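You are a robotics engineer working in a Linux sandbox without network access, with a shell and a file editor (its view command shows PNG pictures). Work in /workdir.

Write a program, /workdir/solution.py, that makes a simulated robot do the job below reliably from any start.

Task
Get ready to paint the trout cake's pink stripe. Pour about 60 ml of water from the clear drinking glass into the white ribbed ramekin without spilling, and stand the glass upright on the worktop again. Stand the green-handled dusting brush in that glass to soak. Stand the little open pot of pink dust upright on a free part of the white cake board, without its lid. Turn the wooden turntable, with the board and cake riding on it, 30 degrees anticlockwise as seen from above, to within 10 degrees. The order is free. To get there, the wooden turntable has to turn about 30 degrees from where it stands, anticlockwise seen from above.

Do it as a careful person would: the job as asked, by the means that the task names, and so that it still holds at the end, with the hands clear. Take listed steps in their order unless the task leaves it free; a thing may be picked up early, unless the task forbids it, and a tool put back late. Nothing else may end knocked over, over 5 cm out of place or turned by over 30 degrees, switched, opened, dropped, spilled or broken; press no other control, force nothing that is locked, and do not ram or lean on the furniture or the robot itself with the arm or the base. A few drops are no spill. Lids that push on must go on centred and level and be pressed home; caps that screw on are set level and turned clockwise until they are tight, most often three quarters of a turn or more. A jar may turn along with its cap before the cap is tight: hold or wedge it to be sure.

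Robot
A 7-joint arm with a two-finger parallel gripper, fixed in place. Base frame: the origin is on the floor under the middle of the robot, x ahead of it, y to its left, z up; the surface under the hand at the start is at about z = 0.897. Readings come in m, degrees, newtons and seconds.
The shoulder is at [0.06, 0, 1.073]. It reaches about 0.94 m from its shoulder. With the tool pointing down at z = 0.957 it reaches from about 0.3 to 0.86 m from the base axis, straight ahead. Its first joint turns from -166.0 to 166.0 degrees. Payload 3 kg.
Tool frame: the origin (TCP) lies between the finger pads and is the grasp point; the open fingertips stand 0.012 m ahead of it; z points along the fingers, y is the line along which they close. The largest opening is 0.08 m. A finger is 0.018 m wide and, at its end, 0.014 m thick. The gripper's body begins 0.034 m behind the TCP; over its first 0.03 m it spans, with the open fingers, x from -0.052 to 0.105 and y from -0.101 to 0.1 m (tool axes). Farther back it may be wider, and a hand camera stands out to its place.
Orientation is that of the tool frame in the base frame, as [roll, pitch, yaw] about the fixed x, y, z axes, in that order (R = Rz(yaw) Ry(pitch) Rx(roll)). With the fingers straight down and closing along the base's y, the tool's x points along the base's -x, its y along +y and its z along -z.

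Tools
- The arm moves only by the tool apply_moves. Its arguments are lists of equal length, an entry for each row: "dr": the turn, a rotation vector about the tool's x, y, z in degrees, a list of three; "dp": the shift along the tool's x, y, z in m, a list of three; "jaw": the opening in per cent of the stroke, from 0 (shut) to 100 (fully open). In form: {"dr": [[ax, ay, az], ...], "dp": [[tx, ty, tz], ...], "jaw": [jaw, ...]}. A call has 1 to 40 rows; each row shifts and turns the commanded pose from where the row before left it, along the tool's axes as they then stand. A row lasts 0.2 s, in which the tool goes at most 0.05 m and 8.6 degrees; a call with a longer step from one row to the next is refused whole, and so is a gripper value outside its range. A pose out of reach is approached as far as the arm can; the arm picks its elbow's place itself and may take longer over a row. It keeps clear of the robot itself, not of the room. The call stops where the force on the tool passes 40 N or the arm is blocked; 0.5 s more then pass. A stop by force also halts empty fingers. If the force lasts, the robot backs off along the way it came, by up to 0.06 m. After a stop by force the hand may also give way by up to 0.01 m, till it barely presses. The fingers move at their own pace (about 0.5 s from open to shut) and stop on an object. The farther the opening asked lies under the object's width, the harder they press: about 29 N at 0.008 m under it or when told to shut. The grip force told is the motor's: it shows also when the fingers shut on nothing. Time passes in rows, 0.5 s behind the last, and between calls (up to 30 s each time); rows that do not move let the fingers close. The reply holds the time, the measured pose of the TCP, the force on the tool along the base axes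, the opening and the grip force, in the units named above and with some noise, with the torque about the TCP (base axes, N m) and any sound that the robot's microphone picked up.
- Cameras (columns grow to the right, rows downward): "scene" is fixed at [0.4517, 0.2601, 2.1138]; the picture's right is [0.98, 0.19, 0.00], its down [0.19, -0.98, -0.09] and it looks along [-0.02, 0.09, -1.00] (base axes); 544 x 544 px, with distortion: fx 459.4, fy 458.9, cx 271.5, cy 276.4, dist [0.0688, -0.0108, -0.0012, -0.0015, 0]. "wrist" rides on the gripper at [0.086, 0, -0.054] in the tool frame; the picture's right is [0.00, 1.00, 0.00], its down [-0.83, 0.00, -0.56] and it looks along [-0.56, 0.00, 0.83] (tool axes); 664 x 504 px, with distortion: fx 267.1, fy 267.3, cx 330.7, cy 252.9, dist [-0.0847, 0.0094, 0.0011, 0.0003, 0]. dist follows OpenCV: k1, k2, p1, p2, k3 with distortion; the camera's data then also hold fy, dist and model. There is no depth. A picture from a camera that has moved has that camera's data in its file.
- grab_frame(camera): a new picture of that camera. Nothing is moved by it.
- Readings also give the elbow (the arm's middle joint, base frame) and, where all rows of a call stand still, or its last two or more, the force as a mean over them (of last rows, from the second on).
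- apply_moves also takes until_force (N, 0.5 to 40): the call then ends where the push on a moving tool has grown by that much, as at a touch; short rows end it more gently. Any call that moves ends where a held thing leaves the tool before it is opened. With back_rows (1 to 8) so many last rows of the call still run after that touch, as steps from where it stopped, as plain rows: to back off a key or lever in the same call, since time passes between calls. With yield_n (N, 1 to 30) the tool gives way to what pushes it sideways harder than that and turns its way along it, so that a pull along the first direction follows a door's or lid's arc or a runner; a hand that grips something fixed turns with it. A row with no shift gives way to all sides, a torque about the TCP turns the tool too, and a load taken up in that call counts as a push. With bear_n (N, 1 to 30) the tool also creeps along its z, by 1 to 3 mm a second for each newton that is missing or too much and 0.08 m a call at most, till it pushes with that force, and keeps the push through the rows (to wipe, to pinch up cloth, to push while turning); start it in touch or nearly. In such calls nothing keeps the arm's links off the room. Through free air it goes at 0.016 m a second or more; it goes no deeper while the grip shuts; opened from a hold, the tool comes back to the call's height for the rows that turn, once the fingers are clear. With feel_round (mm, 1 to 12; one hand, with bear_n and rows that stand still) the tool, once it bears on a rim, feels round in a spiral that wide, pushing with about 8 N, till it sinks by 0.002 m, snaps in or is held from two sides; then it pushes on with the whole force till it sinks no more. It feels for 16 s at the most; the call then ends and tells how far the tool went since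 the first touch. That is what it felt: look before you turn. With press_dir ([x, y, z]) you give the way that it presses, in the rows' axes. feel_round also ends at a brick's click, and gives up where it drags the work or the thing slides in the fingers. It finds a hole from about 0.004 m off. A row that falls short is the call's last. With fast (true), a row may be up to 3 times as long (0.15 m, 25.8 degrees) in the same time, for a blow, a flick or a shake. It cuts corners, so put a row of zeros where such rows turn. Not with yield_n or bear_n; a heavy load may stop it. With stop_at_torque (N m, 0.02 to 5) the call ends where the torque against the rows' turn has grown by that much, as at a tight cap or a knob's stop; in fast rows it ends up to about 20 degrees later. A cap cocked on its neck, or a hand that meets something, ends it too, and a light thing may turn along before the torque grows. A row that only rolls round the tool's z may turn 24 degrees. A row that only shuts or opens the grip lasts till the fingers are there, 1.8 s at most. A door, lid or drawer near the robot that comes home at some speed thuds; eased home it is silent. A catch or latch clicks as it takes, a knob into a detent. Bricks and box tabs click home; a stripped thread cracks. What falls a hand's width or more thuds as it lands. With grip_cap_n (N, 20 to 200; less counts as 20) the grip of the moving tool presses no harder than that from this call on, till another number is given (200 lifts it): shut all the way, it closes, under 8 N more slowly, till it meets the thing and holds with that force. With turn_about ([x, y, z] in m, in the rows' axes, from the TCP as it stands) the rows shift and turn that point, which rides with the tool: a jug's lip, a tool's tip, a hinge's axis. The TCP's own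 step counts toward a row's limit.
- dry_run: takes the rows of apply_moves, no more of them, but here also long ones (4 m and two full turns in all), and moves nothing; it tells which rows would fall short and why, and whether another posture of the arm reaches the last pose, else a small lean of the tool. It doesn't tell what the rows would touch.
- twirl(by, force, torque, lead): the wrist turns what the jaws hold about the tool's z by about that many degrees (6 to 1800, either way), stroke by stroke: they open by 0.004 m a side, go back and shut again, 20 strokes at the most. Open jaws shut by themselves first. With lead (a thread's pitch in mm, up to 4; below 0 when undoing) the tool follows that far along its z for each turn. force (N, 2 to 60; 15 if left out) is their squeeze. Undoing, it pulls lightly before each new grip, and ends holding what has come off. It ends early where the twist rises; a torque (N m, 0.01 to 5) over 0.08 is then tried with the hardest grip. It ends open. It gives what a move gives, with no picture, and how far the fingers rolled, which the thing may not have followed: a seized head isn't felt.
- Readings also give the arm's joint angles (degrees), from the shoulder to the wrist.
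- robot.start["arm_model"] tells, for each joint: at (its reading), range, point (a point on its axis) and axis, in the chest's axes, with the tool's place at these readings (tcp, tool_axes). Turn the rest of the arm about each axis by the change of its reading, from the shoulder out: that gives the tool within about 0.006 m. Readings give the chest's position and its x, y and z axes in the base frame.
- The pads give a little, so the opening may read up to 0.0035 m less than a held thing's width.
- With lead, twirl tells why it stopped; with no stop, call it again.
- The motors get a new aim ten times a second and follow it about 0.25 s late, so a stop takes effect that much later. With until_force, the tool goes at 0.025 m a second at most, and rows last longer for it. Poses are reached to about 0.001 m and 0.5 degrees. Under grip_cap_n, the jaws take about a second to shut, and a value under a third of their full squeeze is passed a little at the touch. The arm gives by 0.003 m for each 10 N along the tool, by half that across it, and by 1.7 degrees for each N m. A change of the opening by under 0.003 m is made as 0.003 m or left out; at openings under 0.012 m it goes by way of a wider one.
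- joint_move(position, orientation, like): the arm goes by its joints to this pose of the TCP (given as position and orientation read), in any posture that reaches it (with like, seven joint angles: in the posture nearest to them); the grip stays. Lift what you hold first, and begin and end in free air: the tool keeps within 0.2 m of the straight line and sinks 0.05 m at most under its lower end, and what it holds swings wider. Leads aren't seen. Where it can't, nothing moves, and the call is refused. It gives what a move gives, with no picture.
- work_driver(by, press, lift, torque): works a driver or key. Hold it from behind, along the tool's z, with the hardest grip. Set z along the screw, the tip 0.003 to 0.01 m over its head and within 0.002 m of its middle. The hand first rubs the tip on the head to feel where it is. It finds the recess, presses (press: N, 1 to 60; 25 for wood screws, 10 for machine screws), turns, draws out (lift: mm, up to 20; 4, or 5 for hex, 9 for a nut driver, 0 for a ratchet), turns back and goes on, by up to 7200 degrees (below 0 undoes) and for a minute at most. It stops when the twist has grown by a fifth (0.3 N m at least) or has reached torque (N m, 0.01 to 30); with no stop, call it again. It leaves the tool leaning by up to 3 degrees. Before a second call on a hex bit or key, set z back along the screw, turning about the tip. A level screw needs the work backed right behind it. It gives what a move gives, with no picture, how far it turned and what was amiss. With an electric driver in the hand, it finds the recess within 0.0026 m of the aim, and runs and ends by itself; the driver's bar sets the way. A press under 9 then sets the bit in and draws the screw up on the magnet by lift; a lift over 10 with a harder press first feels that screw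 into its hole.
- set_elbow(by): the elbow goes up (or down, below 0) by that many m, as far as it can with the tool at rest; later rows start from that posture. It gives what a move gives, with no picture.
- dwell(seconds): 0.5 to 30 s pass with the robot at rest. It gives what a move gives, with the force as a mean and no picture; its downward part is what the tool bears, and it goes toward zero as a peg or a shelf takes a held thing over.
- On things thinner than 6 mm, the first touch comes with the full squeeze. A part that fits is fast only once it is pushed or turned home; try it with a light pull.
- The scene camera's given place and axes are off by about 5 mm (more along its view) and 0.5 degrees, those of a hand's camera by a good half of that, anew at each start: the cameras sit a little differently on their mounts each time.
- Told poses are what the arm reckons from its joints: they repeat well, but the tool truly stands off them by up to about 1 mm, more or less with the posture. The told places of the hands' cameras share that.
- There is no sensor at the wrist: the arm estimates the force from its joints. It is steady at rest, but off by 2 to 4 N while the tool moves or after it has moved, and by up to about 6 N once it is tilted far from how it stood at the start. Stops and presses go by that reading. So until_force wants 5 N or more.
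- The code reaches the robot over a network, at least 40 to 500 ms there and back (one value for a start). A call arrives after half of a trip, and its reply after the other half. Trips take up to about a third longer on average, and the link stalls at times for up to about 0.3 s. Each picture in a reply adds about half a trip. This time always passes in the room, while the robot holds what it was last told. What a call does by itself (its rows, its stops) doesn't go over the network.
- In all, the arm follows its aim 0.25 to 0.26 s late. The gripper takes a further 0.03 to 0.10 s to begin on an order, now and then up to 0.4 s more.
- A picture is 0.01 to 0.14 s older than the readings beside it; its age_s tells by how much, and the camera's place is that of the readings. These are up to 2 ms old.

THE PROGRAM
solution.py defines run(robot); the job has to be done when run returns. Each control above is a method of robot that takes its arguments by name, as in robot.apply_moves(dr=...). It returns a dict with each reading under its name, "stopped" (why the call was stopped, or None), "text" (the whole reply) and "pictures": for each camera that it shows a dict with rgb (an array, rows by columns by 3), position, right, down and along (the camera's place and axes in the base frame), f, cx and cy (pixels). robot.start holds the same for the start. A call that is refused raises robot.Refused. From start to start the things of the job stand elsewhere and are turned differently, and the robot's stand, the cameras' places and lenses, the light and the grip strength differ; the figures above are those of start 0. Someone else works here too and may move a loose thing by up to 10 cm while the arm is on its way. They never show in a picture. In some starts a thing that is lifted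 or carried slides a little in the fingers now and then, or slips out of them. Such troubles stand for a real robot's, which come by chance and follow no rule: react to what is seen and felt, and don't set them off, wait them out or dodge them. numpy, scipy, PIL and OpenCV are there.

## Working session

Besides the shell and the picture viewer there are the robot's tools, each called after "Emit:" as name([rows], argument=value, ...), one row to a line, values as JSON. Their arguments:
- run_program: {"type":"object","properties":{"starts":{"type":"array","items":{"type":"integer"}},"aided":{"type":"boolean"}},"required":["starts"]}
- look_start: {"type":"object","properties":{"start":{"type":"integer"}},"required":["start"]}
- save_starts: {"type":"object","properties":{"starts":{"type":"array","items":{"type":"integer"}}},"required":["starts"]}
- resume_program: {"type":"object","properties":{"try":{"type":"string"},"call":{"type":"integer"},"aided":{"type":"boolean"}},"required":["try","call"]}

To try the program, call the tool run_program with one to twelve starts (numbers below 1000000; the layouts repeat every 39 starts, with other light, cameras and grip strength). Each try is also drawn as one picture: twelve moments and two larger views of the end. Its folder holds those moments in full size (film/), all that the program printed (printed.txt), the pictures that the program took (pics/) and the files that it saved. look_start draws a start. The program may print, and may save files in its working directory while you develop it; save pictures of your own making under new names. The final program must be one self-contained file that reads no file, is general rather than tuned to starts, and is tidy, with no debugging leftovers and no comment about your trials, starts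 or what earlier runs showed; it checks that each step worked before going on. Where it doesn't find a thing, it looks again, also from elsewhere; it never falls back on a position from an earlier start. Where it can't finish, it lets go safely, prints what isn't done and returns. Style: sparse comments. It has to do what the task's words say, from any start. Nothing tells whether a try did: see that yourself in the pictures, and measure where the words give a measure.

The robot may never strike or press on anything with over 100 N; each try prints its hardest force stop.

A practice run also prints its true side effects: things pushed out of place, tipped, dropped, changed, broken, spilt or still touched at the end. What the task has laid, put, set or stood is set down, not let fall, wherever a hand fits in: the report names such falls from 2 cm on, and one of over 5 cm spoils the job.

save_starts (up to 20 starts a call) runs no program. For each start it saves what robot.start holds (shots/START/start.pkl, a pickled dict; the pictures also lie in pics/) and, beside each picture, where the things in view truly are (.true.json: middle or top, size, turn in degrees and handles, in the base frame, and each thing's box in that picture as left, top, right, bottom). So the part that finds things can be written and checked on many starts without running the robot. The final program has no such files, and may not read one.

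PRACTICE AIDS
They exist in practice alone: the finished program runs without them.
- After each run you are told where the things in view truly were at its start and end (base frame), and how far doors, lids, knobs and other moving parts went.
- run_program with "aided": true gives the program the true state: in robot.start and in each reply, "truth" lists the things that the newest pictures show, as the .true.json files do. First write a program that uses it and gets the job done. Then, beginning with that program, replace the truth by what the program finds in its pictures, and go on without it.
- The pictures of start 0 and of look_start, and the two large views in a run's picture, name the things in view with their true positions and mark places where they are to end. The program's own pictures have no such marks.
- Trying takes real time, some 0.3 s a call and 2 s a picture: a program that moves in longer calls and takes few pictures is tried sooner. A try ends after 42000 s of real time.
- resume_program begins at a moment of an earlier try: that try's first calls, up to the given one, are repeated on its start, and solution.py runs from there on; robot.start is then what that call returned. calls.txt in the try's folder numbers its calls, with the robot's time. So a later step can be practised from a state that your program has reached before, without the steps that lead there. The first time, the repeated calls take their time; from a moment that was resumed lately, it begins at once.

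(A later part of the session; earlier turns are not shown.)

```bash
cd /workdir/dev && cat p1_geom.py p2_view.py p3_find.py
```

```text
"""Gets ready to paint the trout cake: turntable, pink dust, water and brush."""
import itertools
import warnings
from collections import namedtuple

import cv2
import numpy as np
from scipy import ndimage
from scipy.optimize import brentq, least_squares
from scipy.spatial.transform import Rotation

Z = np.array([0.0, 0.0, 1.0])

TURN_DEGREES = 30.0
POUR_ML, POUR_SLACK_ML = 60.0, 7.0
ROUGH_WORKTOP_Z = 0.9
POUR_HEAD = 0.003  # how high the water still stands over the lip when a pour ends

# Sizes of the things, in metres; heights count from the worktop.
BOARD_HALF, BOARD_TOP = np.array([0.254, 0.189]), 0.048
CLUTTER_TOP, CAKE_TOP, CAKE_BEYOND_STRIPE = 0.078, 0.130, 0.075
WOOD_R, WOOD_TOP = 0.207, 0.036
GLASS_R, GLASS_FOOT_R, GLASS_RIM_R, GLASS_H = 0.034, 0.029, 0.0329, 0.0755
GLASS_INNER_R, GLASS_TAPER, GLASS_DEPTH = 0.0321, 0.072, 0.065
RAMEKIN_R, RAMEKIN_RIM_R, RAMEKIN_H = 0.045, 0.0422, 0.046
POT_R, POT_H, DUST_H = 0.0145, 0.028, 0.014
BRUSH_HANDLE, BRUSH_HEAD, BRUSH_R, BRUSH_AXIS_H = 0.128, 0.075, 0.005, 0.007
LITTER_TOP = 0.014

POT_GRIP_H, POT_OPENING = 0.019, 0.044
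BRUSH_GRIPS_FROM_TIP, BRUSH_OPENING = (0.115, 0.145, 0.175, 0.09), 0.03
WOOD_GRIP_R, GLASS_LIFT, TRAVEL_H = 0.185, 0.063, 0.27
POUR_RATE = 18.0
POUR_WAYS, POUR_SIDES = range(-180, 180, 15), (-75, -65, -52, -40, -25, 25, 40, 52, 65, 75)

FINGERTIP, PALM, STROKE = 0.012, 0.034, 0.08
ROW_SECONDS, STRAIGHT_ELBOW, GIVE_PER_N = 0.2, 33.0, 0.0004
CAMERA_PLACE, CAMERA_AXIS = np.array([0.086, 0.0, -0.054]), np.array([-0.56, 0.0, 0.83])
POST_FROM_SHOULDER = np.array([-0.22, 0.17, 0.0])  # the post on the robot's mounting plate


class Failed(Exception):
    pass


# ---------------------------------------------------------------- geometry

def unit(v):
    v = np.asarray(v, float)
    return v / np.linalg.norm(v, axis=-1, keepdims=True)


def rot(axis, degrees):
    return cv2.Rodrigues(unit(axis) * np.radians(degrees))[0]


def heading(degrees):
    a = np.radians(degrees)
    return np.stack([np.cos(a), np.sin(a), np.zeros_like(a)], -1)


def azimuth(v):
    return float(np.degrees(np.arctan2(v[1], v[0])))


def wrap(degrees, period=360):
    return (degrees + period / 2) % period - period / 2


def apart(a, b):
    return float(np.hypot(a[0] - b[0], a[1] - b[1]))


def at_height(p, z):
    return np.array([p[0], p[1], z])


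def angle_between(a, b):
    return float(np.degrees(np.arccos(np.clip(unit(a) @ unit(b), -1, 1))))


def tool(camera_azimuth, lean=0.0):
    """Fingers down with the camera's side toward an azimuth, then leaning so that this side rises."""
    h, c, s = heading(camera_azimuth), np.cos(np.radians(lean)), np.sin(np.radians(lean))
    x, z = c * h + s * Z, s * h - c * Z
    return np.column_stack([x, np.cross(z, x), z])


def frame(position, axes=np.eye(3)):
    pose = np.eye(4)
    pose[:3, :3], pose[:3, 3] = axes, position
    return pose


def place(pose, points):
    return np.asarray(points) @ pose[:3, :3].T + pose[:3, 3]


def relative(pose, points):
    return (np.asarray(points) - pose[:3, 3]) @ pose[:3, :3]


def shifted(pose, offset):
    return frame(pose[:3, 3] + offset, pose[:3, :3])


def backed(pose, distance):
    return shifted(pose, -distance * pose[:3, 2])


def difference(a, b):
    """How far two poses are apart, in metres and in degrees."""
    turn = Rotation.from_matrix(a[:3, :3].T @ b[:3, :3]).magnitude()
    return np.array([np.linalg.norm(a[:3, 3] - b[:3, 3]), np.degrees(turn)])


def carried(pose, point, goal, turn):
    """The pose after a turn about a point that rides with it and goes to a goal."""
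    return frame(goal + turn @ (pose[:3, 3] - point), turn @ pose[:3, :3])


def aimed(point, distance, axes):
    return frame(point - axes @ (CAMERA_PLACE + distance * CAMERA_AXIS), axes)


def circle(radius, n=72):
    return radius * heading(np.arange(n) * 360.0 / n)


def best_fit(score, centre, spread, first=1500, rounds=12):
    """Maximises a score that takes many parameter rows at once; returns the best row and its score."""
    rng = np.random.default_rng(0)
    centre, spread = np.asarray(centre, float), np.asarray(spread, float)
    rows = np.vstack([centre, centre + spread * rng.uniform(-1, 1, (first, len(centre)))])
    for _ in range(rounds):
        elite = rows[np.argsort(-score(rows))[:24]]
        a, b, c = rng.integers(0, [[6], [24], [24]], (3, 200))
        rows = np.vstack([elite, elite[a] + rng.uniform(0.1, 1, (200, 1)) * (elite[b] - elite[c])])
        rows = np.clip(rows, centre - spread, centre + spread)
    scores = score(rows)
    return rows[np.argmax(scores)], float(scores.max())


# ---------------------------------------------------------------- cameras

class View:
    """A white-balanced picture with its camera."""

    def __init__(self, picture, mount=np.zeros(6)):
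        rgb = np.array(picture["rgb"], np.float32)
        light = rgb.min(-1)
        white = rgb[light >= np.percentile(light, 92)].mean(0)
        self.rgb = rgb * (200 / np.maximum(white, 1))
        self.focal = np.array([picture["f"], picture.get("fy", picture["f"])])
        self.centre = np.array([picture["cx"], picture["cy"]])
        self.dist = np.array(picture.get("dist", np.zeros(5)), float)
        self.told_position = np.array(picture["position"], float)
        self.told_axes = Rotation.from_matrix(
            np.column_stack([picture["right"], picture["down"], picture["along"]])).as_matrix()
        self.correct(mount)
        self.clear = np.ones(self.rgb.shape[:2], np.uint8)

    def correct(self, mount):
        self.position = self.told_position + self.told_axes @ mount[:3]
        self.axes = self.told_axes @ Rotation.from_rotvec(mount[3:]).as_matrix()

    def hide_hand(self, pose, opening):
        parts = [[(0.021, y + dy, z) for dy in (0, 0.02) for z in (-0.034, -0.06)]
                 for y in np.arange(-0.1, 0.09, 0.02)]
        for side in (-1, 1):
            for outline in ([(0, 0.012), (0.014, 0.012), (0, -0.011), (0.014, -0.011)],
                            [(0.005, -0.008), (0.015, -0.008), (0.01, -0.036), (0.027, -0.036), (0.027, -0.022)]):
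                parts.append([(x, side * (opening / 2 + y), z) for x in (-0.011, 0.011) for y, z in outline])
        for part in parts:
            self.hide(place(pose, part))
        self.clear = cv2.erode(self.clear, np.ones((19, 19), np.uint8))

    def hide(self, points):
        cv2.fillConvexPoly(self.clear, cv2.convexHull(self.project(points).astype(np.int32)), 0)

    def project(self, points):
        c = (np.asarray(points, float) - self.position) @ self.axes
        depth = np.maximum(c[..., 2], 1e-3)
        x, y = np.clip(c[..., 0] / depth, -4, 4), np.clip(c[..., 1] / depth, -4, 4)
        k1, k2, p1, p2, k3 = self.dist
        r = np.minimum(x * x + y * y, 3.5)
        gain = 1 + r * (k1 + r * (k2 + r * k3))
        bent = [x * gain + 2 * p1 * x * y + p2 * (r + 2 * x * x), y * gain + p1 * (r + 2 * y * y) + 2 * p2 * x * y]
        return np.stack(bent, -1) * self.focal + self.centre

    def own_rays(self, pixels):
        K = np.array([[self.focal[0], 0, self.centre[0]], [0, self.focal[1], self.centre[1]], [0, 0, 1]])
        flat = cv2.undistortPointsIter(np.array(pixels, float).reshape(-1, 1, 2), K, self.dist, None, None,
                                       (cv2.TERM_CRITERIA_COUNT, 30, 0))[:, 0]
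        return unit(np.column_stack([flat, np.ones(len(flat))]))

    def slide_to(self, point, z):
        """Where the line of sight through a point meets the height z."""
        ray = np.asarray(point) - self.position
        return self.position + ray * (z - self.position[2]) / ray[..., 2:]

    def sample(self, points):
        """Colours at a 2-D array of points, and which of them are in sight."""
        px = self.project(points).astype(np.float32)
        colour = cv2.remap(self.rgb, px, None, cv2.INTER_LINEAR, borderMode=cv2.BORDER_REPLICATE)
        return colour, cv2.remap(self.clear, px, None, cv2.INTER_NEAREST) > 0


class Grid:
    """A level square of points: columns run along the base's x, rows along its y."""

    def __init__(self, centre, half, step):
        self.step = step
        self.corner = np.asarray(centre, float) - [half, half, 0]
        cells = np.arange(int(round(2 * half / step)) + 1)
        self.points = self.point(np.stack(np.meshgrid(cells, cells), -1))

    def point(self, cell):
        cell = np.asarray(cell, float)
        return self.corner + np.concatenate([cell, np.zeros_like(cell[..., :1])], -1) * self.step

    def cell(self, point):
        return (np.asarray(point) - self.corner)[..., :2] / self.step


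def worktop_features(view, z):
    grid = Grid(view.slide_to(view.position + unit(view.axes[:, 2] - Z), z), 0.36, 0.001)
    colour, seen = view.sample(grid.points)
    grey = np.clip(colour.mean(-1), 0, 255).astype(np.uint8)
    mask = cv2.erode(seen.astype(np.uint8), np.ones((15, 15), np.uint8))
    keys, marks = cv2.SIFT_create(3000, contrastThreshold=0.006, enable_precise_upscale=True).detectAndCompute(grey, mask)
    return grid.point(np.reshape([k.pt for k in keys], (-1, 2))), marks


def calibrate(views, z_guess):
    """The hand camera's error on its mount and the worktop's height, from marks seen in several views."""
    features = [worktop_features(v, z_guess) for v in views]
    pairs = []
    for i, (points_a, marks_a) in enumerate(features):
        for j, (points_b, marks_b) in enumerate(features[:i]):
            if min(len(points_a), len(points_b)) < 10:
                continue
            found = [(m.queryIdx, m.trainIdx) for m, n in cv2.BFMatcher().knnMatch(marks_a, marks_b, k=2)
                     if m.distance < 0.8 * n.distance and apart(points_a[m.queryIdx], points_b[m.trainIdx]) < 0.05]
            if len(found) >= 8:
                a, b = np.array(found).T
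                pairs.append((views[i], views[i].own_rays(views[i].project(points_a[a])),
                              views[j], views[j].own_rays(views[j].project(points_b[b]))))
    if len(pairs) < 3:
        return None

    def meet(mount):
        for view in views:
            view.correct(mount)
        misses, heights = [], []
        for one, rays_a, other, rays_b in pairs:
            a, b, base = rays_a @ one.axes.T, rays_b @ other.axes.T, other.position - one.position
            n = np.cross(a, b)
            size = np.linalg.norm(n, axis=1) + 1e-9
            reach = np.sum(np.cross(base, b) * n, 1) / size ** 2
            spread = np.hypot(np.linalg.norm(np.cross(base, a), axis=1), np.linalg.norm(np.cross(base, b), axis=1))
            misses.append(n @ base / spread * one.focal[0])
            heights.append(np.where(size > 0.2, one.position[2] + reach * a[:, 2], np.nan))
        return np.concatenate(misses), np.concatenate(heights)

    usual = np.array([0.004] * 3 + [0.007] * 3)
    mount = np.zeros(6)
    for scale in (3.0, 0.5):
        mount = least_squares(lambda m: np.concatenate([meet(m)[0], 0.3 * m / usual]), mount,
                              loss="cauchy", f_scale=scale, x_scale=usual).x
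    misses, heights = meet(mount)
    heights = heights[(np.abs(misses) < 1) & (np.abs(heights - z_guess) < 0.03)]
    if len(heights) < 30:
        return None
    z = np.median(heights)
    z = float(np.median(heights[np.abs(heights - z) <= 0.004]))
    DBG("calib", len(misses), len(heights), np.median(np.abs(misses)), mount[:3] * 1000, np.degrees(mount[3:]), z)
    return mount, z


# ---------------------------------------------------------------- finding things

def lightness(colour):
    return np.log(colour.mean(-1) + 10)


def tint(colour, more, less):
    return np.log((colour[..., "rgb".index(more)] + 8) / (colour[..., "rgb".index(less)] + 8))


def is_pink(colour, strength=0.42):
    return (tint(colour, "r", "g") > strength) & (tint(colour, "b", "g") > strength / 6)


def is_green(colour):
    return (tint(colour, "g", "r") > 0.17) & (tint(colour, "g", "b") > 0.02) & (colour[..., 0] < 110)


def dark_line(inner, line, outer):
    return np.clip((np.minimum(inner, outer) - line) / 0.2, -0.3, 1)


def bright_line(inner, line, outer):
    return dark_line(-inner, -line, -outer)


def step_down(inner, outer):
    return np.clip((inner - outer) / 0.25, -0.3, 1)


def blobs(mask, grid, least_area):
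    labels, count = ndimage.label(mask)
    areas = np.bincount(labels.ravel()) * grid.step ** 2
    return [grid.points[labels == i] for i in range(1, count + 1) if areas[i] >= least_area]


def outline_score(views, outlines, feature, vote, counts=True):
    """Mean vote along parallel outlines, each an array of candidates by points."""
    total = seen_total = 0
    for view in views:
        colours, seen = zip(*map(view.sample, outlines))
        seen = np.all(seen, 0) & counts
        total = total + (vote(*map(feature, colours)) * seen).sum(1)
        seen_total = seen_total + seen.sum(1)
    return total / np.maximum(seen_total, 0.5 * len(views) * outlines[0].shape[1])


def find_ring(views, near, half, radii, vote):
    """The best level ring around a point, at that point's height, and its score."""
    step = 0.002 if half > 0.2 else 0.001
    grid = Grid(near, half + radii[-1], step)
    size = grid.points.shape[:2]
    total, seen_total = np.zeros(size, np.float32), np.zeros(size, np.float32)

    def moved(image, offset):
        return cv2.warpAffine(image, np.array([[1, 0, -offset[0] / step], [0, 1, -offset[1] / step]]), size)

    for view in views:
        colour, seen = view.sample(grid.points)
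        light, seen = lightness(colour), seen.astype(np.float32)
        for way in circle(1, 36):
            counts = moved(seen, radii[-1] * way)
            total += counts * vote(*[moved(light, r * way) for r in radii])
            seen_total += counts
    rough = grid.points[np.unravel_index(np.argmax(total / (seen_total + 18)), size)]
    views = [v for v in views if v.sample((rough + circle(radii[1]))[None])[1].mean() > 0.4] or views

    def score(rows):
        centres = np.column_stack([rows, np.full(len(rows), near[2])])[:, None]
        return outline_score(views, [centres + circle(r) for r in radii], lightness, vote)

    found, quality = best_fit(score, rough[:2], [0.003, 0.003], first=200, rounds=3)
    return at_height(found, near[2]), quality


def find_glass(views, near, half, z):
    """The middle of the glass's rim."""
    rim, quality = find_ring(views, at_height(near, z + GLASS_H), half, GLASS_RIM_R + np.array([-0.0025, 0, 0.0025]), dark_line)
    DBG("glass", rim, quality)
    return rim if quality > 0.4 else None


def find_ramekin(views, near, half, z):
    """The middle of the ramekin's rim."""
    rim, quality = find_ring(views, at_height(near, z + RAMEKIN_H), half, RAMEKIN_RIM_R + np.array([-0.0055, 0, 0.0045]), bright_line)
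    DBG("ramekin", rim, quality)
    return rim if quality > 0.4 else None


def pink_spots(view, near, half, z):
    grid = Grid(at_height(near, z + DUST_H), half, 0.002 if half > 0.2 else 0.0007)
    colour, seen = view.sample(grid.points)
    spots = []
    for blob in blobs(is_pink(cv2.GaussianBlur(colour, (0, 0), 0.7)) & seen, grid, 1.2e-4):
        centre, radius = cv2.minEnclosingCircle((blob[:, :2] * 1000).astype(np.float32))
        centre = at_height(np.array(centre) / 1000, z + DUST_H)
        if 7 < radius < 24 and view.sample((centre + circle(POT_R, 12))[None])[1].all():
            spots.append(centre)
    return spots


def find_pot(views, near, half, z):
    """The top of the dust in the pink pot; its height tells it from the dusty lid and the cake."""
    spots = [(view, spot) for view in views for spot in pink_spots(view, near, half, z)]
    meetings = []
    for i, (one, a) in enumerate(spots):
        for other, b in spots[:i]:
            slopes = [(p - v.position) / (p - v.position)[2] for v, p in ((one, a), (other, b))]
            parallax = slopes[0] - slopes[1]
            if one is not other and parallax @ parallax > 0.03:
                rise = (b - a) @ parallax / (parallax @ parallax)
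                if -0.022 < rise < 0.1 and np.linalg.norm(a - b + rise * parallax) < 0.005:
                    meetings.append(a + rise * slopes[0])
    best, most = None, 0
    for point in meetings:
        group = [m for m in meetings if np.linalg.norm(m - point) < 0.018]
        middle = np.median(group, 0)
        if 0.007 < middle[2] - z < 0.032 and len(group) > most:
            best, most = middle, len(group)
    DBG("pot", best, most, [round(m[2] - z, 4) for m in meetings][:12])
    return None if best is None else at_height(best, z + DUST_H)


def find_brush(views, near, half, z):
    """Where the lying brush's green handle meets its ferrule, followed by the azimuth of the bristles."""
    grid = Grid(at_height(near, z + BRUSH_AXIS_H), half + BRUSH_HANDLE, 0.0015 if half > 0.2 else 0.001)
    best, least = None, 1.0
    for view in views:
        colour, seen = view.sample(grid.points)
        green = is_green(cv2.GaussianBlur(colour, (0, 0), 1.0)) & seen
        for blob in blobs(ndimage.binary_closing(green, iterations=2), grid, 3e-4):
            middle = blob.mean(0)
            axis = np.linalg.eigh(np.cov(blob.T))[1][:, 2]
            across = np.cross(Z, axis)
            length = np.ptp(blob @ axis)
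            if not 0.07 < length < 0.15 or np.std(blob @ across) > 0.005:
                continue
            for way in (axis, -axis):
                neck = middle + way * np.percentile((blob - middle) @ way, 99.6)
                neck -= way * max((neck - view.slide_to(neck, neck[2] + BRUSH_R)) @ way, 0)
                line = neck + np.linspace(0.003, BRUSH_HEAD - 0.005, 30)[:, None] * way
                strip, in_sight = view.sample(np.stack([line + d * across for d in (-0.002, 0, 0.002)]))
                ferrule, bristles = strip[:, :16].mean((0, 1)), strip[:, 20:].mean((0, 1))
                DBG("brush head", None, lightness(ferrule) - lightness(bristles), tint(ferrule, "r", "b"), tint(bristles, "r", "g"))
                if (in_sight.mean() > 0.8 and lightness(ferrule) - lightness(bristles) > 0.2
                        and tint(ferrule, "r", "b") > 0.08 and tint(bristles, "r", "g") > 0.05):
                    doubt = abs(length - BRUSH_HANDLE) + 0.05 * np.linalg.norm(neck - view.position)
                    if doubt < least:
                        best, least = np.append(neck, azimuth(way)), doubt
    DBG("brush", best, least)
    return best


class Board:
    """The cake board's top, with maps of what stands on it once they are drawn."""

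    STEP, HALF = 0.004, 0.4

    def __init__(self, centre, yaw):
        self.centre, self.yaw = centre, yaw
        self.plan = Grid(np.zeros(3), self.HALF, self.STEP)
        self.to_cake = self.to_clutter = np.maximum(self.outside(self.world(self.plan.points)), 0)

    def world(self, local):
        return self.centre + local @ rot(Z, self.yaw).T

    def local(self, points):
        return (points - self.centre) @ rot(Z, self.yaw)

    def outside(self, points):
        """Level distance beyond the board's edge, below 0 over the board."""
        over = np.abs(self.local(points)[..., :2]) - BOARD_HALF
        return np.linalg.norm(np.maximum(over, 0), axis=-1) + np.minimum(over.max(-1), 0)

    def distances(self, points):
        """Level distances to the cake's body and to anything that isn't bare board."""
        cell = np.clip(np.rint(self.plan.cell(self.local(points))).astype(int), 0, len(self.to_cake) - 1)
        return self.to_cake[cell[..., 1], cell[..., 0]], self.to_clutter[cell[..., 1], cell[..., 0]]

    def map_cake(self, views):
        points = self.world(self.plan.points) + Z * (CAKE_TOP - BOARD_TOP - 0.015)
        pink = np.any([is_pink(colour, 0.25) & seen for colour, seen in (v.sample(points) for v in views)], 0)
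        pink = ndimage.binary_opening(pink & (self.outside(points) < 0), iterations=2)
        if pink.sum() * self.STEP ** 2 > 0.008:
            self.to_cake = np.maximum(ndimage.distance_transform_edt(~pink) * self.STEP - CAKE_BEYOND_STRIPE, 0)

    def map_clutter(self, views):
        points = self.world(self.plan.points)
        inside = self.outside(points) < -0.008
        bare, covered = ~inside, np.zeros_like(inside)
        for view in views:
            colour, seen = view.sample(points)
            light = np.where(inside & seen, colour[..., 0], 0)
            white = (np.abs(tint(colour, "g", "r")) < 0.12) & (light > 0.72 * ndimage.maximum_filter(light, 15))
            white &= light > 0.55 * light.max()
            bare, covered = bare | white, covered | (inside & seen & ~white)
        self.to_clutter = ndimage.distance_transform_edt(bare & ~covered) * self.STEP


def fit_board(views, centre, yaw, spread):
    """The middle of the board's top and its turn, from its four edges."""
    along = np.linspace(-0.95, 0.95, 24)
    sides = [(np.array(n), np.array(t)) for n, t in (((1, 0), (0, 1)), ((-1, 0), (0, 1)), ((0, 1), (1, 0)), ((0, -1), (1, 0)))]
    edge = np.vstack([(n + along[:, None] * t) * BOARD_HALF for n, t in sides])
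    outward = np.repeat([n for n, _ in sides], len(along), 0)

    def outline(rows, offset):
        u, v = (edge + offset * outward).T
        middle = np.column_stack([rows[:, :2], np.full(len(rows), centre[2])])
        return middle[:, None] + u[:, None] * heading(rows[:, 2:]) + v[:, None] * heading(rows[:, 2:] + 90)

    pose = [centre[0], centre[1], yaw]
    for gap in (0.02, 0.008, 0.004):
        pose, quality = best_fit(
            lambda rows: outline_score(views, [outline(rows, -gap), outline(rows, gap)],
                                       lambda colour: np.log(np.maximum(colour[..., 2], 90)), step_down),
            pose, spread, first=4000 if spread[2] > 10 else 500, rounds=6)
        spread = [gap, gap, 250 * gap]
    DBG("board", pose, quality)
    return (at_height(pose, centre[2]), float(pose[2])) if quality > 0.45 else None


def find_board(view, z):
    grid = Grid([0.3, 0, z + CAKE_TOP], 0.9, 0.004)
    colour, seen = view.sample(grid.points)
    for stripe in sorted(blobs(is_pink(colour, 0.25) & seen, grid, 0.003), key=len, reverse=True)[:2]:
        found = fit_board([view], at_height(stripe.mean(0), z + BOARD_TOP), 0.0, [0.13, 0.13, 100])
        if found:
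            return Board(*found)
    return None


def find_pivot(views, board):
    """The middle of the turntable's top, from the arc of wood that shows beside the board."""
    z = board.centre[2] - BOARD_TOP + WOOD_TOP

    def score(rows, gap):
        centres = np.column_stack([rows, np.full(len(rows), z)])[:, None]
        inner, outer = centres + circle(WOOD_R - gap, 180), centres + circle(WOOD_R + gap, 180)
        return outline_score(views, [inner, outer], lambda colour: 2 * np.minimum(tint(colour, "r", "b"), 0.7),
                             step_down, board.outside(inner) > 0.006)

    pivot, spread = board.centre[:2], 0.11
    for gap in (0.012, 0.004):
        pivot, quality = best_fit(lambda rows: score(rows, gap), pivot, [spread, spread], first=1000, rounds=4)
        spread = 0.025
    DBG("pivot", pivot, quality)
    return at_height(pivot, z) if quality > 0.15 else None


def ways_round(axes, n):
    """Unit vectors all round each of the roughly upright axes."""
    across = unit(np.cross(axes, [1, 0, 0]))
    return circle(1, n) @ np.stack([across, np.cross(axes, across), axes], -2)


def rim_score(view, rims, axes, gap):
    """How well the glass's rim shows around each of the middles and axes."""
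    ways = ways_round(axes, 120)
    return outline_score([view], [rims[:, None] + (GLASS_RIM_R + d) * ways for d in (-gap, 0, gap)],
                         lambda colour: 0.25 * lightness(colour), dark_line)


def fit_rim(view, rim):
    """The middle of the standing glass's rim in space, from one close view."""
    for gap, spread, first in ((0.0025, 0.012, 3000), (0.0014, 0.002, 300)):
        rim, quality = best_fit(lambda rows: rim_score(view, rows, Z, gap), rim, [spread] * 3, first)
    DBG("rim", rim, quality)
    return rim if quality > 0.25 else None


def water_score(view, rims, axes, depths):
    """How well the water's edge shows where it would lie for each pose of the glass or depth of the water."""
    ways, axes, depths = ways_round(axes, 180), axes[:, None], depths[:, None, None]
    climb = -ways[..., 2:] / axes[..., 2:]
    radii = (GLASS_INNER_R - GLASS_TAPER * depths) / (1 - GLASS_TAPER * climb)
    middles, level = rims[:, None] - depths * axes, ways + climb * axes
    return np.mean([outline_score([view], [middles + (radii + d) * level for d in (-gap, gap)],
                                  lambda colour: tint(colour, "b", "r"), step_down)
                    for gap in (0.0005, 0.001, 0.0016)], 0)


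def water_depth(view, rim):
    """How far the water's surface lies below the rim of the standing glass."""
    depths = np.arange(0.006, GLASS_DEPTH - 0.002, 0.0002)
    scores = water_score(view, rim[None], Z[None], depths)
    DBG("depth", depths[np.argmax(scores)], scores.max())
    return float(depths[np.argmax(scores)]) if scores.max() > 0.12 else None


def fit_held_glass(view, pose, depth):
    """The pose of the glass in the fingers, from its rim and its water, given the upright pose that it should have."""
    def rims_and_axes(rows):
        return place(pose, rows[..., :3]), unit(pose[:3, 2] + rows[..., 3:] @ pose[:3, :2].T)

    def score(rows, gap):
        rims, axes = rims_and_axes(rows)
        return (rim_score(view, rims, axes, gap) + water_score(view, rims, axes, np.array([depth]))
                - np.linalg.norm(rows * [5, 5, 5, 0.5, 1], axis=1))

    slide, _ = best_fit(lambda rows: score(rows, 0.0025), np.zeros(5), [0.014, 0.003, 0.012, 0.3, 0.02], first=4000)
    slide, quality = best_fit(lambda rows: score(rows, 0.0014), slide, [0.002, 0.002, 0.002, 0.06, 0.06], first=800)
    DBG("slide", slide[:3], np.degrees(slide[3:]), quality)
    rim, axis = rims_and_axes(slide * (quality > 0.55))
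    return frame(rim, Rotation.from_rotvec(np.cross(pose[:3, 2], axis)).as_matrix() @ pose[:3, :3])


def brush_stands_in(views, rim):
    """Whether a green handle leans out of the glass, seen alike from every view."""
    ways, slants = np.meshgrid(np.arange(0, 360, 2.0), np.radians(np.arange(20, 50, 1.0)))
    outward, slants = heading(ways.ravel()), slants.reshape(-1, 1)
    along = np.sin(slants) * outward + np.cos(slants) * Z
    best = 0
    for skew in (-30, -15, 0, 15, 30):
        rests = rim + (GLASS_INNER_R - 0.006) * outward @ rot(Z, skew)
        lines = rests[:, None] + np.linspace(0.02, 0.09, 15)[:, None] * along[:, None]
        shares = [(is_green(colour) & seen).sum(1) / np.maximum(seen.sum(1), 8)
                  for colour, seen in (view.sample(lines) for view in views)]
        best = max(best, np.min(shares, 0).max())
    DBG("brush in glass", best)
    return best > 0.6
```

```bash
cd /workdir/dev && cat p4_kin.py p5_place.py; cat build.py ed.py
```

```text
# ---------------------------------------------------------------- the arm

class Kinematics:
    """The arm's model; every method works on a batch of postures."""

    def __init__(self, start):
        model = start["arm_model"]
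        chest, axes = np.array(start["chest position"]), np.array(start["chest axes"])
        self.zero = np.array(model["at"])
        self.low, self.high = np.array(model["range"], float).T
        self.low[3] = STRAIGHT_ELBOW
        self.points = chest + np.array(model["point"]) @ axes
        self.axes = unit(np.array(model["axis"]) @ axes)
        self.tcp = chest + np.array(model["tcp"]) @ axes
        self.tool = Rotation.from_matrix((np.array(model["tool_axes"]) @ axes).T).as_matrix()
        self.shoulder = self.points[1]

    def forward(self, q):
        R, shift = np.tile(np.eye(3), (len(q), 1, 1)), np.zeros((len(q), 3))
        points, axes = [], []
        for point, axis, angle in zip(self.points, self.axes, np.radians(q - self.zero).T):
            points.append(R @ point + shift)
            axes.append(R @ axis)
            R = R @ Rotation.from_rotvec(angle[:, None] * axis).as_matrix()
            shift = points[-1] - R @ point
        return R @ self.tcp + shift, R @ self.tool, np.stack(points, 1), np.stack(axes, 1)

    def advance(self, q, goals):
        """One short step with the least joint motion toward the goals, and which postures were there already."""
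        p, R, points, axes = self.forward(q)
        shift = goals[:, :3, 3] - p
        turn = Rotation.from_matrix(goals[:, :3, :3] @ R.transpose(0, 2, 1)).as_rotvec()
        size = np.maximum(np.linalg.norm(shift, axis=1) / 0.03, np.linalg.norm(turn, axis=1) / 0.2)
        error = np.hstack([shift, turn]) / np.maximum(size, 1)[:, None]
        effects = np.concatenate([np.cross(axes, p[:, None] - points), axes], 2)
        weights = np.linalg.solve(effects.transpose(0, 2, 1) @ effects + 1e-4 * np.eye(6), error[..., None])
        step = np.degrees(effects @ weights)[..., 0]
        step /= np.maximum(np.abs(step).max(1, keepdims=True) / 15, 1)
        return np.clip(q + step, self.low, self.high), size < 0.05

    def solve(self, goals, swivel):
        """Postures for the goals with the elbow up and about that far to one side."""
        outward = np.degrees(np.arctan2(*(goals[:, :2, 3] - self.shoulder[:2]).T[::-1]))
        camera = np.degrees(np.arctan2(goals[:, 1, 0], goals[:, 0, 0]))
        q = np.tile([0.0, 0.0, 0.0, 120.0, 0.0, 60.0, 0.0], (len(goals), 1))
        middle = (self.low[6] + self.high[6]) / 2
        q[:, 0], q[:, 2], q[:, 6] = outward - swivel, swivel, middle + wrap(outward + 180 - camera - middle)
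        going = np.arange(len(q))
        for _ in range(25):
            if len(going):
                q[going], there = self.advance(q[going], goals[going])
                going = going[~there]
        return q


class Arm:
    def __init__(self, robot):
        self.robot = robot
        self.model = Kinematics(robot.start)
        self.read(robot.start)
        self.aim, self.opening = self.pose, min(self.width, STROKE)

    def read(self, reply):
        self.pose = frame(reply["position"], Rotation.from_euler("xyz", reply["orientation"], degrees=True).as_matrix())
        self.posture = np.array(reply["joint angles"], float)
        self.width = reply["grip_width"]
        return reply["stopped"]

    def rows(self, poses, speed, spin):
        shifts, turns, last = [], [], self.aim
        for pose in poses:
            shift = relative(last, pose[:3, 3])
            turn = Rotation.from_matrix(last[:3, :3].T @ pose[:3, :3]).as_rotvec()
            seconds = max(np.linalg.norm(shift) / speed, np.degrees(np.linalg.norm(turn)) / spin)
            count = max(1, int(np.ceil(seconds / ROW_SECONDS)))
            for i in range(count):
                shifts.append(Rotation.from_rotvec(-turn * i / count).apply(shift / count).tolist())
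                turns.append(np.degrees(turn / count).tolist())
            last = pose
        return shifts, turns

    def send(self, poses, speed, spin, **options):
        """Goes straight from pose to pose; returns why it stopped on the way, if it did."""
        shifts, turns = self.rows(poses, speed, spin)
        jaws = [float(100 * self.opening / STROKE)] * len(shifts)
        for i in range(0, len(shifts), 40):
            part = slice(i, i + 40)
            stopped = self.read(self.robot.apply_moves(dp=shifts[part], dr=turns[part], jaw=jaws[part], **options))
            if stopped:
                self.aim = self.pose
                return stopped
        self.aim = backed(self.pose, -GIVE_PER_N * options["bear_n"]) if "bear_n" in options else poses[-1]
        for _ in range(3):
            if np.all(difference(self.aim, self.pose) < (0.006, 3)):
                return None
            self.wait(0.5)
        self.aim = self.pose
        raise Failed("the arm fell short")

    def move(self, *poses, speed=0.2, spin=40.0, **options):
        stopped = self.send(poses, speed, spin, **options)
        if stopped:
            raise Failed(f"the arm was stopped ({stopped})")

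    def feel(self, pose, speed=0.01, force=5.0):
        """Goes gently toward a pose; tells whether it touched something."""
        return bool(self.send([pose], speed, 20.0, until_force=force))

    def grip(self, opening, **options):
        self.opening = opening
        self.send([self.aim] * 4, 1.0, 1.0, **options)

    def wait(self, seconds):
        self.read(self.robot.dwell(seconds=seconds))

    def swing(self, pose, posture):
        """Goes by the joints through free air."""
        legs = int(np.abs(posture - self.posture)[:4].max() // 70) + 1
        postures = np.linspace(self.posture, posture, legs + 1)[1:]
        poses = [frame(p, R) for p, R in zip(*self.model.forward(postures)[:2])][:-1] + [pose]
        for goal, like in zip(poses, postures):
            with warnings.catch_warnings():
                warnings.simplefilter("ignore")
                angles = Rotation.from_matrix(goal[:3, :3]).as_euler("xyz", degrees=True)
            stopped = self.read(self.robot.joint_move(position=goal[:3, 3].tolist(), orientation=angles.tolist(),
                                                      like=like.tolist()))
            self.aim = self.pose if stopped else goal
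            if stopped:
                raise Failed(f"the arm was stopped ({stopped})")


# ---------------------------------------------------------------- planning

# poses: named lists of tool poses, in their order; load: points of the fingers and what they hold, in tool axes.
Route = namedtuple("Route", "poses load cost")

# Points on the hand in tool axes, each with the room that the hand takes up around it.
HAND = np.array([(x, y, -0.034, 0) for x in (-0.021, 0.021) for y in np.linspace(-0.104, 0.104, 9)]
                + [(x, y, -0.105, 0) for x in (-0.031, 0.031) for y in (-0.104, -0.06, 0.06, 0.104)]
                + [(-0.053, y, z, 0) for y in (-0.017, 0.017) for z in (-0.042, -0.083)]
                + [(x, 0, -0.032 - 0.1 * x, 0) for x in np.linspace(0.035, 0.095, 7)]
                + [(x, y, -0.12, 0) for x, y, _ in circle(0.085, 8)]
                + [(0.094, 0, -0.067, 0.024), (0, 0, -0.21, 0.05), (0, 0, -0.27, 0.05)])


def finger_points(opening):
    return np.array([(x, side * (opening / 2 + y), z) for side in (-1, 1)
                     for x, y, z in ((-0.012, 0.014, 0), (0.012, 0.014, 0), (0, 0.027, -0.025))])


def rate_routes(model, routes, postures, room):
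    """The cost of following each route from its posture; infinite where the arm can't or would touch something."""
    goals = np.array([sum(route.poses.values(), []) for route in routes])
    points = np.array([np.vstack([HAND[:, :3], route.load]) for route in routes])
    padding = np.concatenate([[0.09, 0.08], HAND[:, 3], np.zeros(points.shape[1] - len(HAND))])
    q = np.array(postures)
    cost = np.array([route.cost for route in routes], float)
    gaps, slack = np.ones((len(q), len(padding))), np.full(q.shape, 90.0)
    for goal in goals.transpose(1, 0, 2, 3):
        going = np.flatnonzero(np.isfinite(cost))
        for _ in range(45):
            if not len(going):
                break
            moved, there = model.advance(q[going], goal[going])
            cost[going] += np.abs(moved - q[going]).sum(1) / 1500
            q[going] = moved
            p, R, joints, _ = model.forward(moved)
            world = np.concatenate([joints[:, 3:5], points[going] @ R.transpose(0, 2, 1) + p[:, None]], 1)
            gaps[going] = np.minimum(gaps[going], room(world, len(HAND) + 2) - padding)
            slack[going] = np.minimum(slack[going], np.minimum(moved - model.low, model.high - moved))
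            blocked = (gaps[going].min(1) < 0.002) | (slack[going].min(1) < 2)
            cost[going[blocked]] = np.inf
            going = going[~there & ~blocked]
        cost[going] = np.inf
    DBG("rate", None, gaps, slack)
    return cost + np.linalg.norm(np.exp(-np.maximum(gaps, 0) / 0.008), axis=1) * 3 + np.exp(-slack / 8).sum(1) * 3


def retained_ml(tilt):
    """The water left in the glass after a brisk pour to this tilt."""
    depths = np.linspace(0, GLASS_DEPTH, 130)
    radii = GLASS_INNER_R - GLASS_TAPER * depths
    edge = GLASS_INNER_R - (depths + POUR_HEAD / np.cos(np.radians(tilt))) / np.tan(np.radians(tilt))
    half = np.arccos(np.clip(edge / radii, -1, 1))
    return 1e6 * GLASS_DEPTH * np.mean(radii ** 2 * (half - np.sin(half) * np.cos(half)))


def tilt_to_retain(ml):
    return brentq(lambda tilt: retained_ml(tilt) - np.clip(ml, retained_ml(85), retained_ml(8)), 7, 86)


def standing_ml(depth):
    top, bottom = GLASS_INNER_R - GLASS_TAPER * depth, GLASS_INNER_R - GLASS_TAPER * GLASS_DEPTH
    return 1e6 * np.pi * (GLASS_DEPTH - depth) * (top ** 2 + top * bottom + bottom ** 2) / 3


# ---------------------------------------------------------------- looking and reaching

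FINDERS = {"glass": find_glass, "ramekin": find_ramekin, "pot": find_pot, "brush": find_brush}
# Each round thing's radius, and how far its top stands over the point by which it is noted.
COLUMNS = {"glass": (GLASS_R, 0), "ramekin": (RAMEKIN_R, 0), "pot": (POT_R, POT_H - DUST_H)}


class Workplace:
    """What the robot has seen of the worktop, and how it looks and reaches there."""

    def __init__(self, robot):
        self.robot, self.arm = robot, Arm(robot)
        self.shoulder = self.arm.model.shoulder
        self.z, self.mount = ROUGH_WORKTOP_Z, np.zeros(6)
        self.board = self.pivot = None
        self.things, self.missing = {}, set(FINDERS)
        self.blocked_grasps = []

    def outward(self, point):
        return azimuth(point[:2] - self.shoulder[:2])

    def spot(self, degrees, radius):
        return at_height(self.shoulder + radius * heading(degrees), self.z)

    def lifted(self, pose, height):
        return frame(at_height(pose[:3, 3], self.z + height), pose[:3, :3])

    def raised(self, pose):
        """The pose brought above everything and well within reach."""
        p = pose[:3, 3]
        spot = self.spot(self.outward(p), np.clip(apart(p, self.shoulder), 0.42, 0.72))
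        return frame(at_height(spot, max(p[2], self.z + TRAVEL_H)), pose[:3, :3])

    def room(self, points, body, ignore):
        """How far points are from the things; the first of them, arm and hand, also from the worktop's litter."""
        height = points[..., 2] - self.z
        rounds = [(self.shoulder, 0.1, self.shoulder[2] - self.z + 0.08), (self.shoulder + POST_FROM_SHOULDER, 0.025, 2.0)]
        rounds += [(self.things[name], radius, self.things[name][2] + over - self.z)
                   for name, (radius, over) in COLUMNS.items() if name in self.things and name != ignore]
        if self.pivot is not None:
            rounds.append((self.pivot, WOOD_R, WOOD_TOP))
        columns = [(np.linalg.norm(points[..., :2] - centre[:2], axis=-1) - radius, top) for centre, radius, top in rounds]
        if self.board:
            columns += zip((self.board.outside(points), *self.board.distances(points)), (BOARD_TOP, CAKE_TOP, CLUTTER_TOP))
        gaps = np.min([np.hypot(np.maximum(beside, 0), np.maximum(height - top, 0)) for beside, top in columns], 0)
        gaps[:, :body] = np.minimum(gaps[:, :body], height[:, :body] - LITTER_TOP)
        return gaps

    def rank(self, route, options, ignore=None, from_here=False):
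        """The options that give a possible route, best first, each with the posture to begin in."""
        if not options:
            raise Failed("there is no free place or grip left to try")
        model, routes = self.arm.model, [route(*option) for option in options]
        firsts = np.array([next(iter(r.poses.values()))[0] for r in routes])
        beginnings = ([np.tile(self.arm.posture, (len(routes), 1))] if from_here
                      else [model.solve(firsts, swivel) for swivel in (0, -25, 25, -50, 50)])
        costs = np.array([rate_routes(model, routes, q, lambda points, body: self.room(points, body, ignore))
                          + np.abs(q[:, 2]) / 300 for q in beginnings])
        ranked = [(options[i], beginnings[costs[:, i].argmin()][i])
                  for i in np.argsort(costs.min(0)) if np.isfinite(costs[:, i]).any()]
        DBG("rank", route.__name__, len(ranked), len(options), costs.min(), ranked[:1])
        if not ranked:
            raise Failed("the arm has no free way there")
        return ranked

    def set_out(self, route, options, ignore=None):
        """Picks the best route and swings to its beginning."""
        option, posture = self.rank(route, options, ignore)[0]
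        self.rise()
        self.arm.swing(route(*option).poses["begin"][0], posture)
        return option

    def rise(self):
        if self.arm.aim[2, 3] < self.z + TRAVEL_H - 0.01:
            self.arm.move(self.raised(self.arm.aim))

    def picture(self):
        self.arm.wait(0.5)
        return View(self.robot.grab_frame(camera="wrist")["pictures"]["wrist"], self.mount)

    def look(self, pose=None):
        if pose is not None:
            self.arm.move(pose)
        view = self.picture()
        view.hide_hand(self.arm.pose, self.arm.width)
        return view

    def look_at(self, point, side=180, lean=10, distance=0.38):
        """A view from high up, with the camera on the given side of the hand (0 is away from the robot)."""
        def view_route(turn, change):
            pose = self.raised(aimed(at_height(point, self.z), distance, tool(self.outward(point) + side + turn, lean + change)))
            return Route({"begin": [pose]}, finger_points(STROKE), abs(turn) / 30 + abs(change) / 10)

        self.set_out(view_route, list(itertools.product((0, -20, 20), (0, -10, -20, -30, 10, 20))))
        return self.look()

    def look_twice(self, point, lean=10, distance=0.38):
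        across = heading(self.outward(point) + 90)
        return [self.look_at(point + shift * across, 180, lean, distance) for shift in (-0.065, 0.065)]

    def overview(self, picture=None):
        view = View(picture or self.robot.grab_frame(camera="scene")["pictures"]["scene"])
        joints = self.arm.model.forward(self.arm.posture[None])[2][0]
        ball = 0.075 * unit(list(itertools.product((-1, 1), repeat=3)))
        chain = [joints[1], joints[2], joints[3], joints[4], joints[6], place(self.arm.pose, -0.05 * Z)]
        for a, b in zip(chain, chain[1:]):
            view.hide(np.vstack([a + ball, b + ball]))
        return view

    def update(self, name, views, near, half):
        """Looks for a thing in the views and notes where it is; tells whether it was seen."""
        found = FINDERS[name](views, near[:3], half, self.z)
        if name == "glass" and found is not None and "ramekin" not in self.missing:
            found = found if apart(found, self.things["ramekin"]) > RAMEKIN_R else None
        if found is None or self.board and self.board.outside(found[:3]) < 0:
            self.missing.add(name)
            return False
        self.things[name] = found
        self.missing.discard(name)
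        return True

    def hints(self, name):
        """Places to look for a thing, the likeliest first."""
        if name in self.things:
            yield self.things[name]
        middle, overview = self.spot(self.outward(self.arm.pose[:3, 3]), 0.5), self.overview()
        guesses = pink_spots(overview, middle, 0.9, self.z) if name == "pot" else [FINDERS[name]([overview], middle, 0.8, self.z)]
        for guess in guesses:
            if guess is not None and apart(guess, self.shoulder) < 1 and self.board.outside(guess[:3]) > 0.1:
                yield guess
        for turn in (0, -35, 35, -70, 70):
            yield self.spot(self.outward(middle) + turn, 0.6)

    def locate(self, name):
        """Finds a thing from high up, and notes anew the tall things around it."""
        for near in self.hints(name):
            views = self.look_twice(near[:3])
            if self.update(name, views, near, 0.35):
                for other in ("ramekin", "glass"):
                    if other != name and other in self.things and apart(self.things[other], near) < 0.35:
                        self.update(other, views, self.things[other], 0.13)
                return
        raise Failed(f"the {name} is not to be seen")

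    def approach(self, name, route, options, target=None):
        """Goes to look at a thing from close by, planning anew until it is where the route has it."""
        def untried(option):
            return not any(np.all(difference(route(*option).poses["grasp"][0], grasp) < (0.015, 28))
                           for grasp in self.blocked_grasps)

        self.missing.add(name)
        for _ in range(5):
            for needed in (name, target):
                if needed in self.missing:
                    self.locate(needed)
            option = self.set_out(route, list(filter(untried, options())), name)
            planned = route(*option).poses
            if self.update(name, [self.look(pose) for pose in planned["look"]], self.things[name], 0.13):
                poses = route(*option).poses
                DBG("approach", name, difference(planned["grasp"][0], poses["grasp"][0])[0])
                if np.all(difference(planned["grasp"][0], poses["grasp"][0]) < (0.012, 8)):
                    self.arm.move(poses["look"][-1])
                    return option
        raise Failed(f"the {name} isn't found again from close by")

    def survey(self):
        """Calibrates the hand's camera, measures the worktop's height and notes the things in view."""
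        first = self.overview(self.robot.start["pictures"]["scene"])
        self.board = find_board(first, self.z)
        ramekin = find_ramekin([first], self.spot(0, 0.4), 0.9, self.z)
        bearing = self.outward(self.arm.pose[:3, 3] if ramekin is None else ramekin)
        views = []
        for turn in (0, -25, 25):
            for shift, side, lean in ((12, 180, 10), (-12, 180, 10), (0, 270, 10), (-6, 0, 34)):
                views.append(self.look_at(self.spot(bearing + turn + shift, 0.62), side, lean))
            calibration = calibrate(views[-6:], self.z)
            if calibration:
                break
        else:
            raise Failed("the worktop can't be measured")
        self.mount, self.z = calibration
        for view in views:
            view.correct(self.mount)
        for name in ("ramekin", "glass", "pot", "brush"):
            self.update(name, views, self.spot(bearing, 0.6), 0.55)

    def see_board(self):
        for turn in (0, -40, 40):
            if self.board is None:
                self.look_at(self.spot(self.outward(self.arm.pose[:3, 3]) + turn, 0.5))
                self.board = find_board(self.overview(), self.z)
            if self.board is None:
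                continue
            centre = at_height(self.board.centre, self.z + BOARD_TOP)
            views = [self.look_at(self.spot(self.outward(centre) + shift, min(apart(centre, self.shoulder), 0.75)), 180, 20, 0.45)
                     for shift in (9, -9)]
            found = fit_board(views, centre, self.board.yaw, [0.06, 0.06, 40])
            self.board = Board(*found) if found else None
            self.pivot = find_pivot(views, self.board) if found else None
            if self.pivot is not None:
                self.board.map_cake(views)
                self.board.map_clutter(views)
                return views
        raise Failed("the cake board and the turntable are not to be seen")


import sys,re,glob
src=''.join(open(f).read() for f in sorted(glob.glob('/workdir/dev/p[1-9]_*.py')))
if __name__=='__main__':
    if sys.argv[1]=='final': out=re.sub(r'(?m)^ *DBG\(.*\n','',src)
    else: out=src+open('/workdir/dev/dbg.py').read()
    compile(out,'s','exec'); open('/workdir/solution.py','w').write(out); print(len(out.split('\n')),'lines')
def sub(f,a,b):
    s=open(f).read(); assert s.count(a)==1,(f,a,s.count(a)); open(f,'w').write(s.replace(a,b))
def between(f,a,b,new):
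    s=open(f).read(); i=s.index(a); j=s.index(b,i) if b else len(s); open(f,'w').write(s[:i]+new+s[j:])
```

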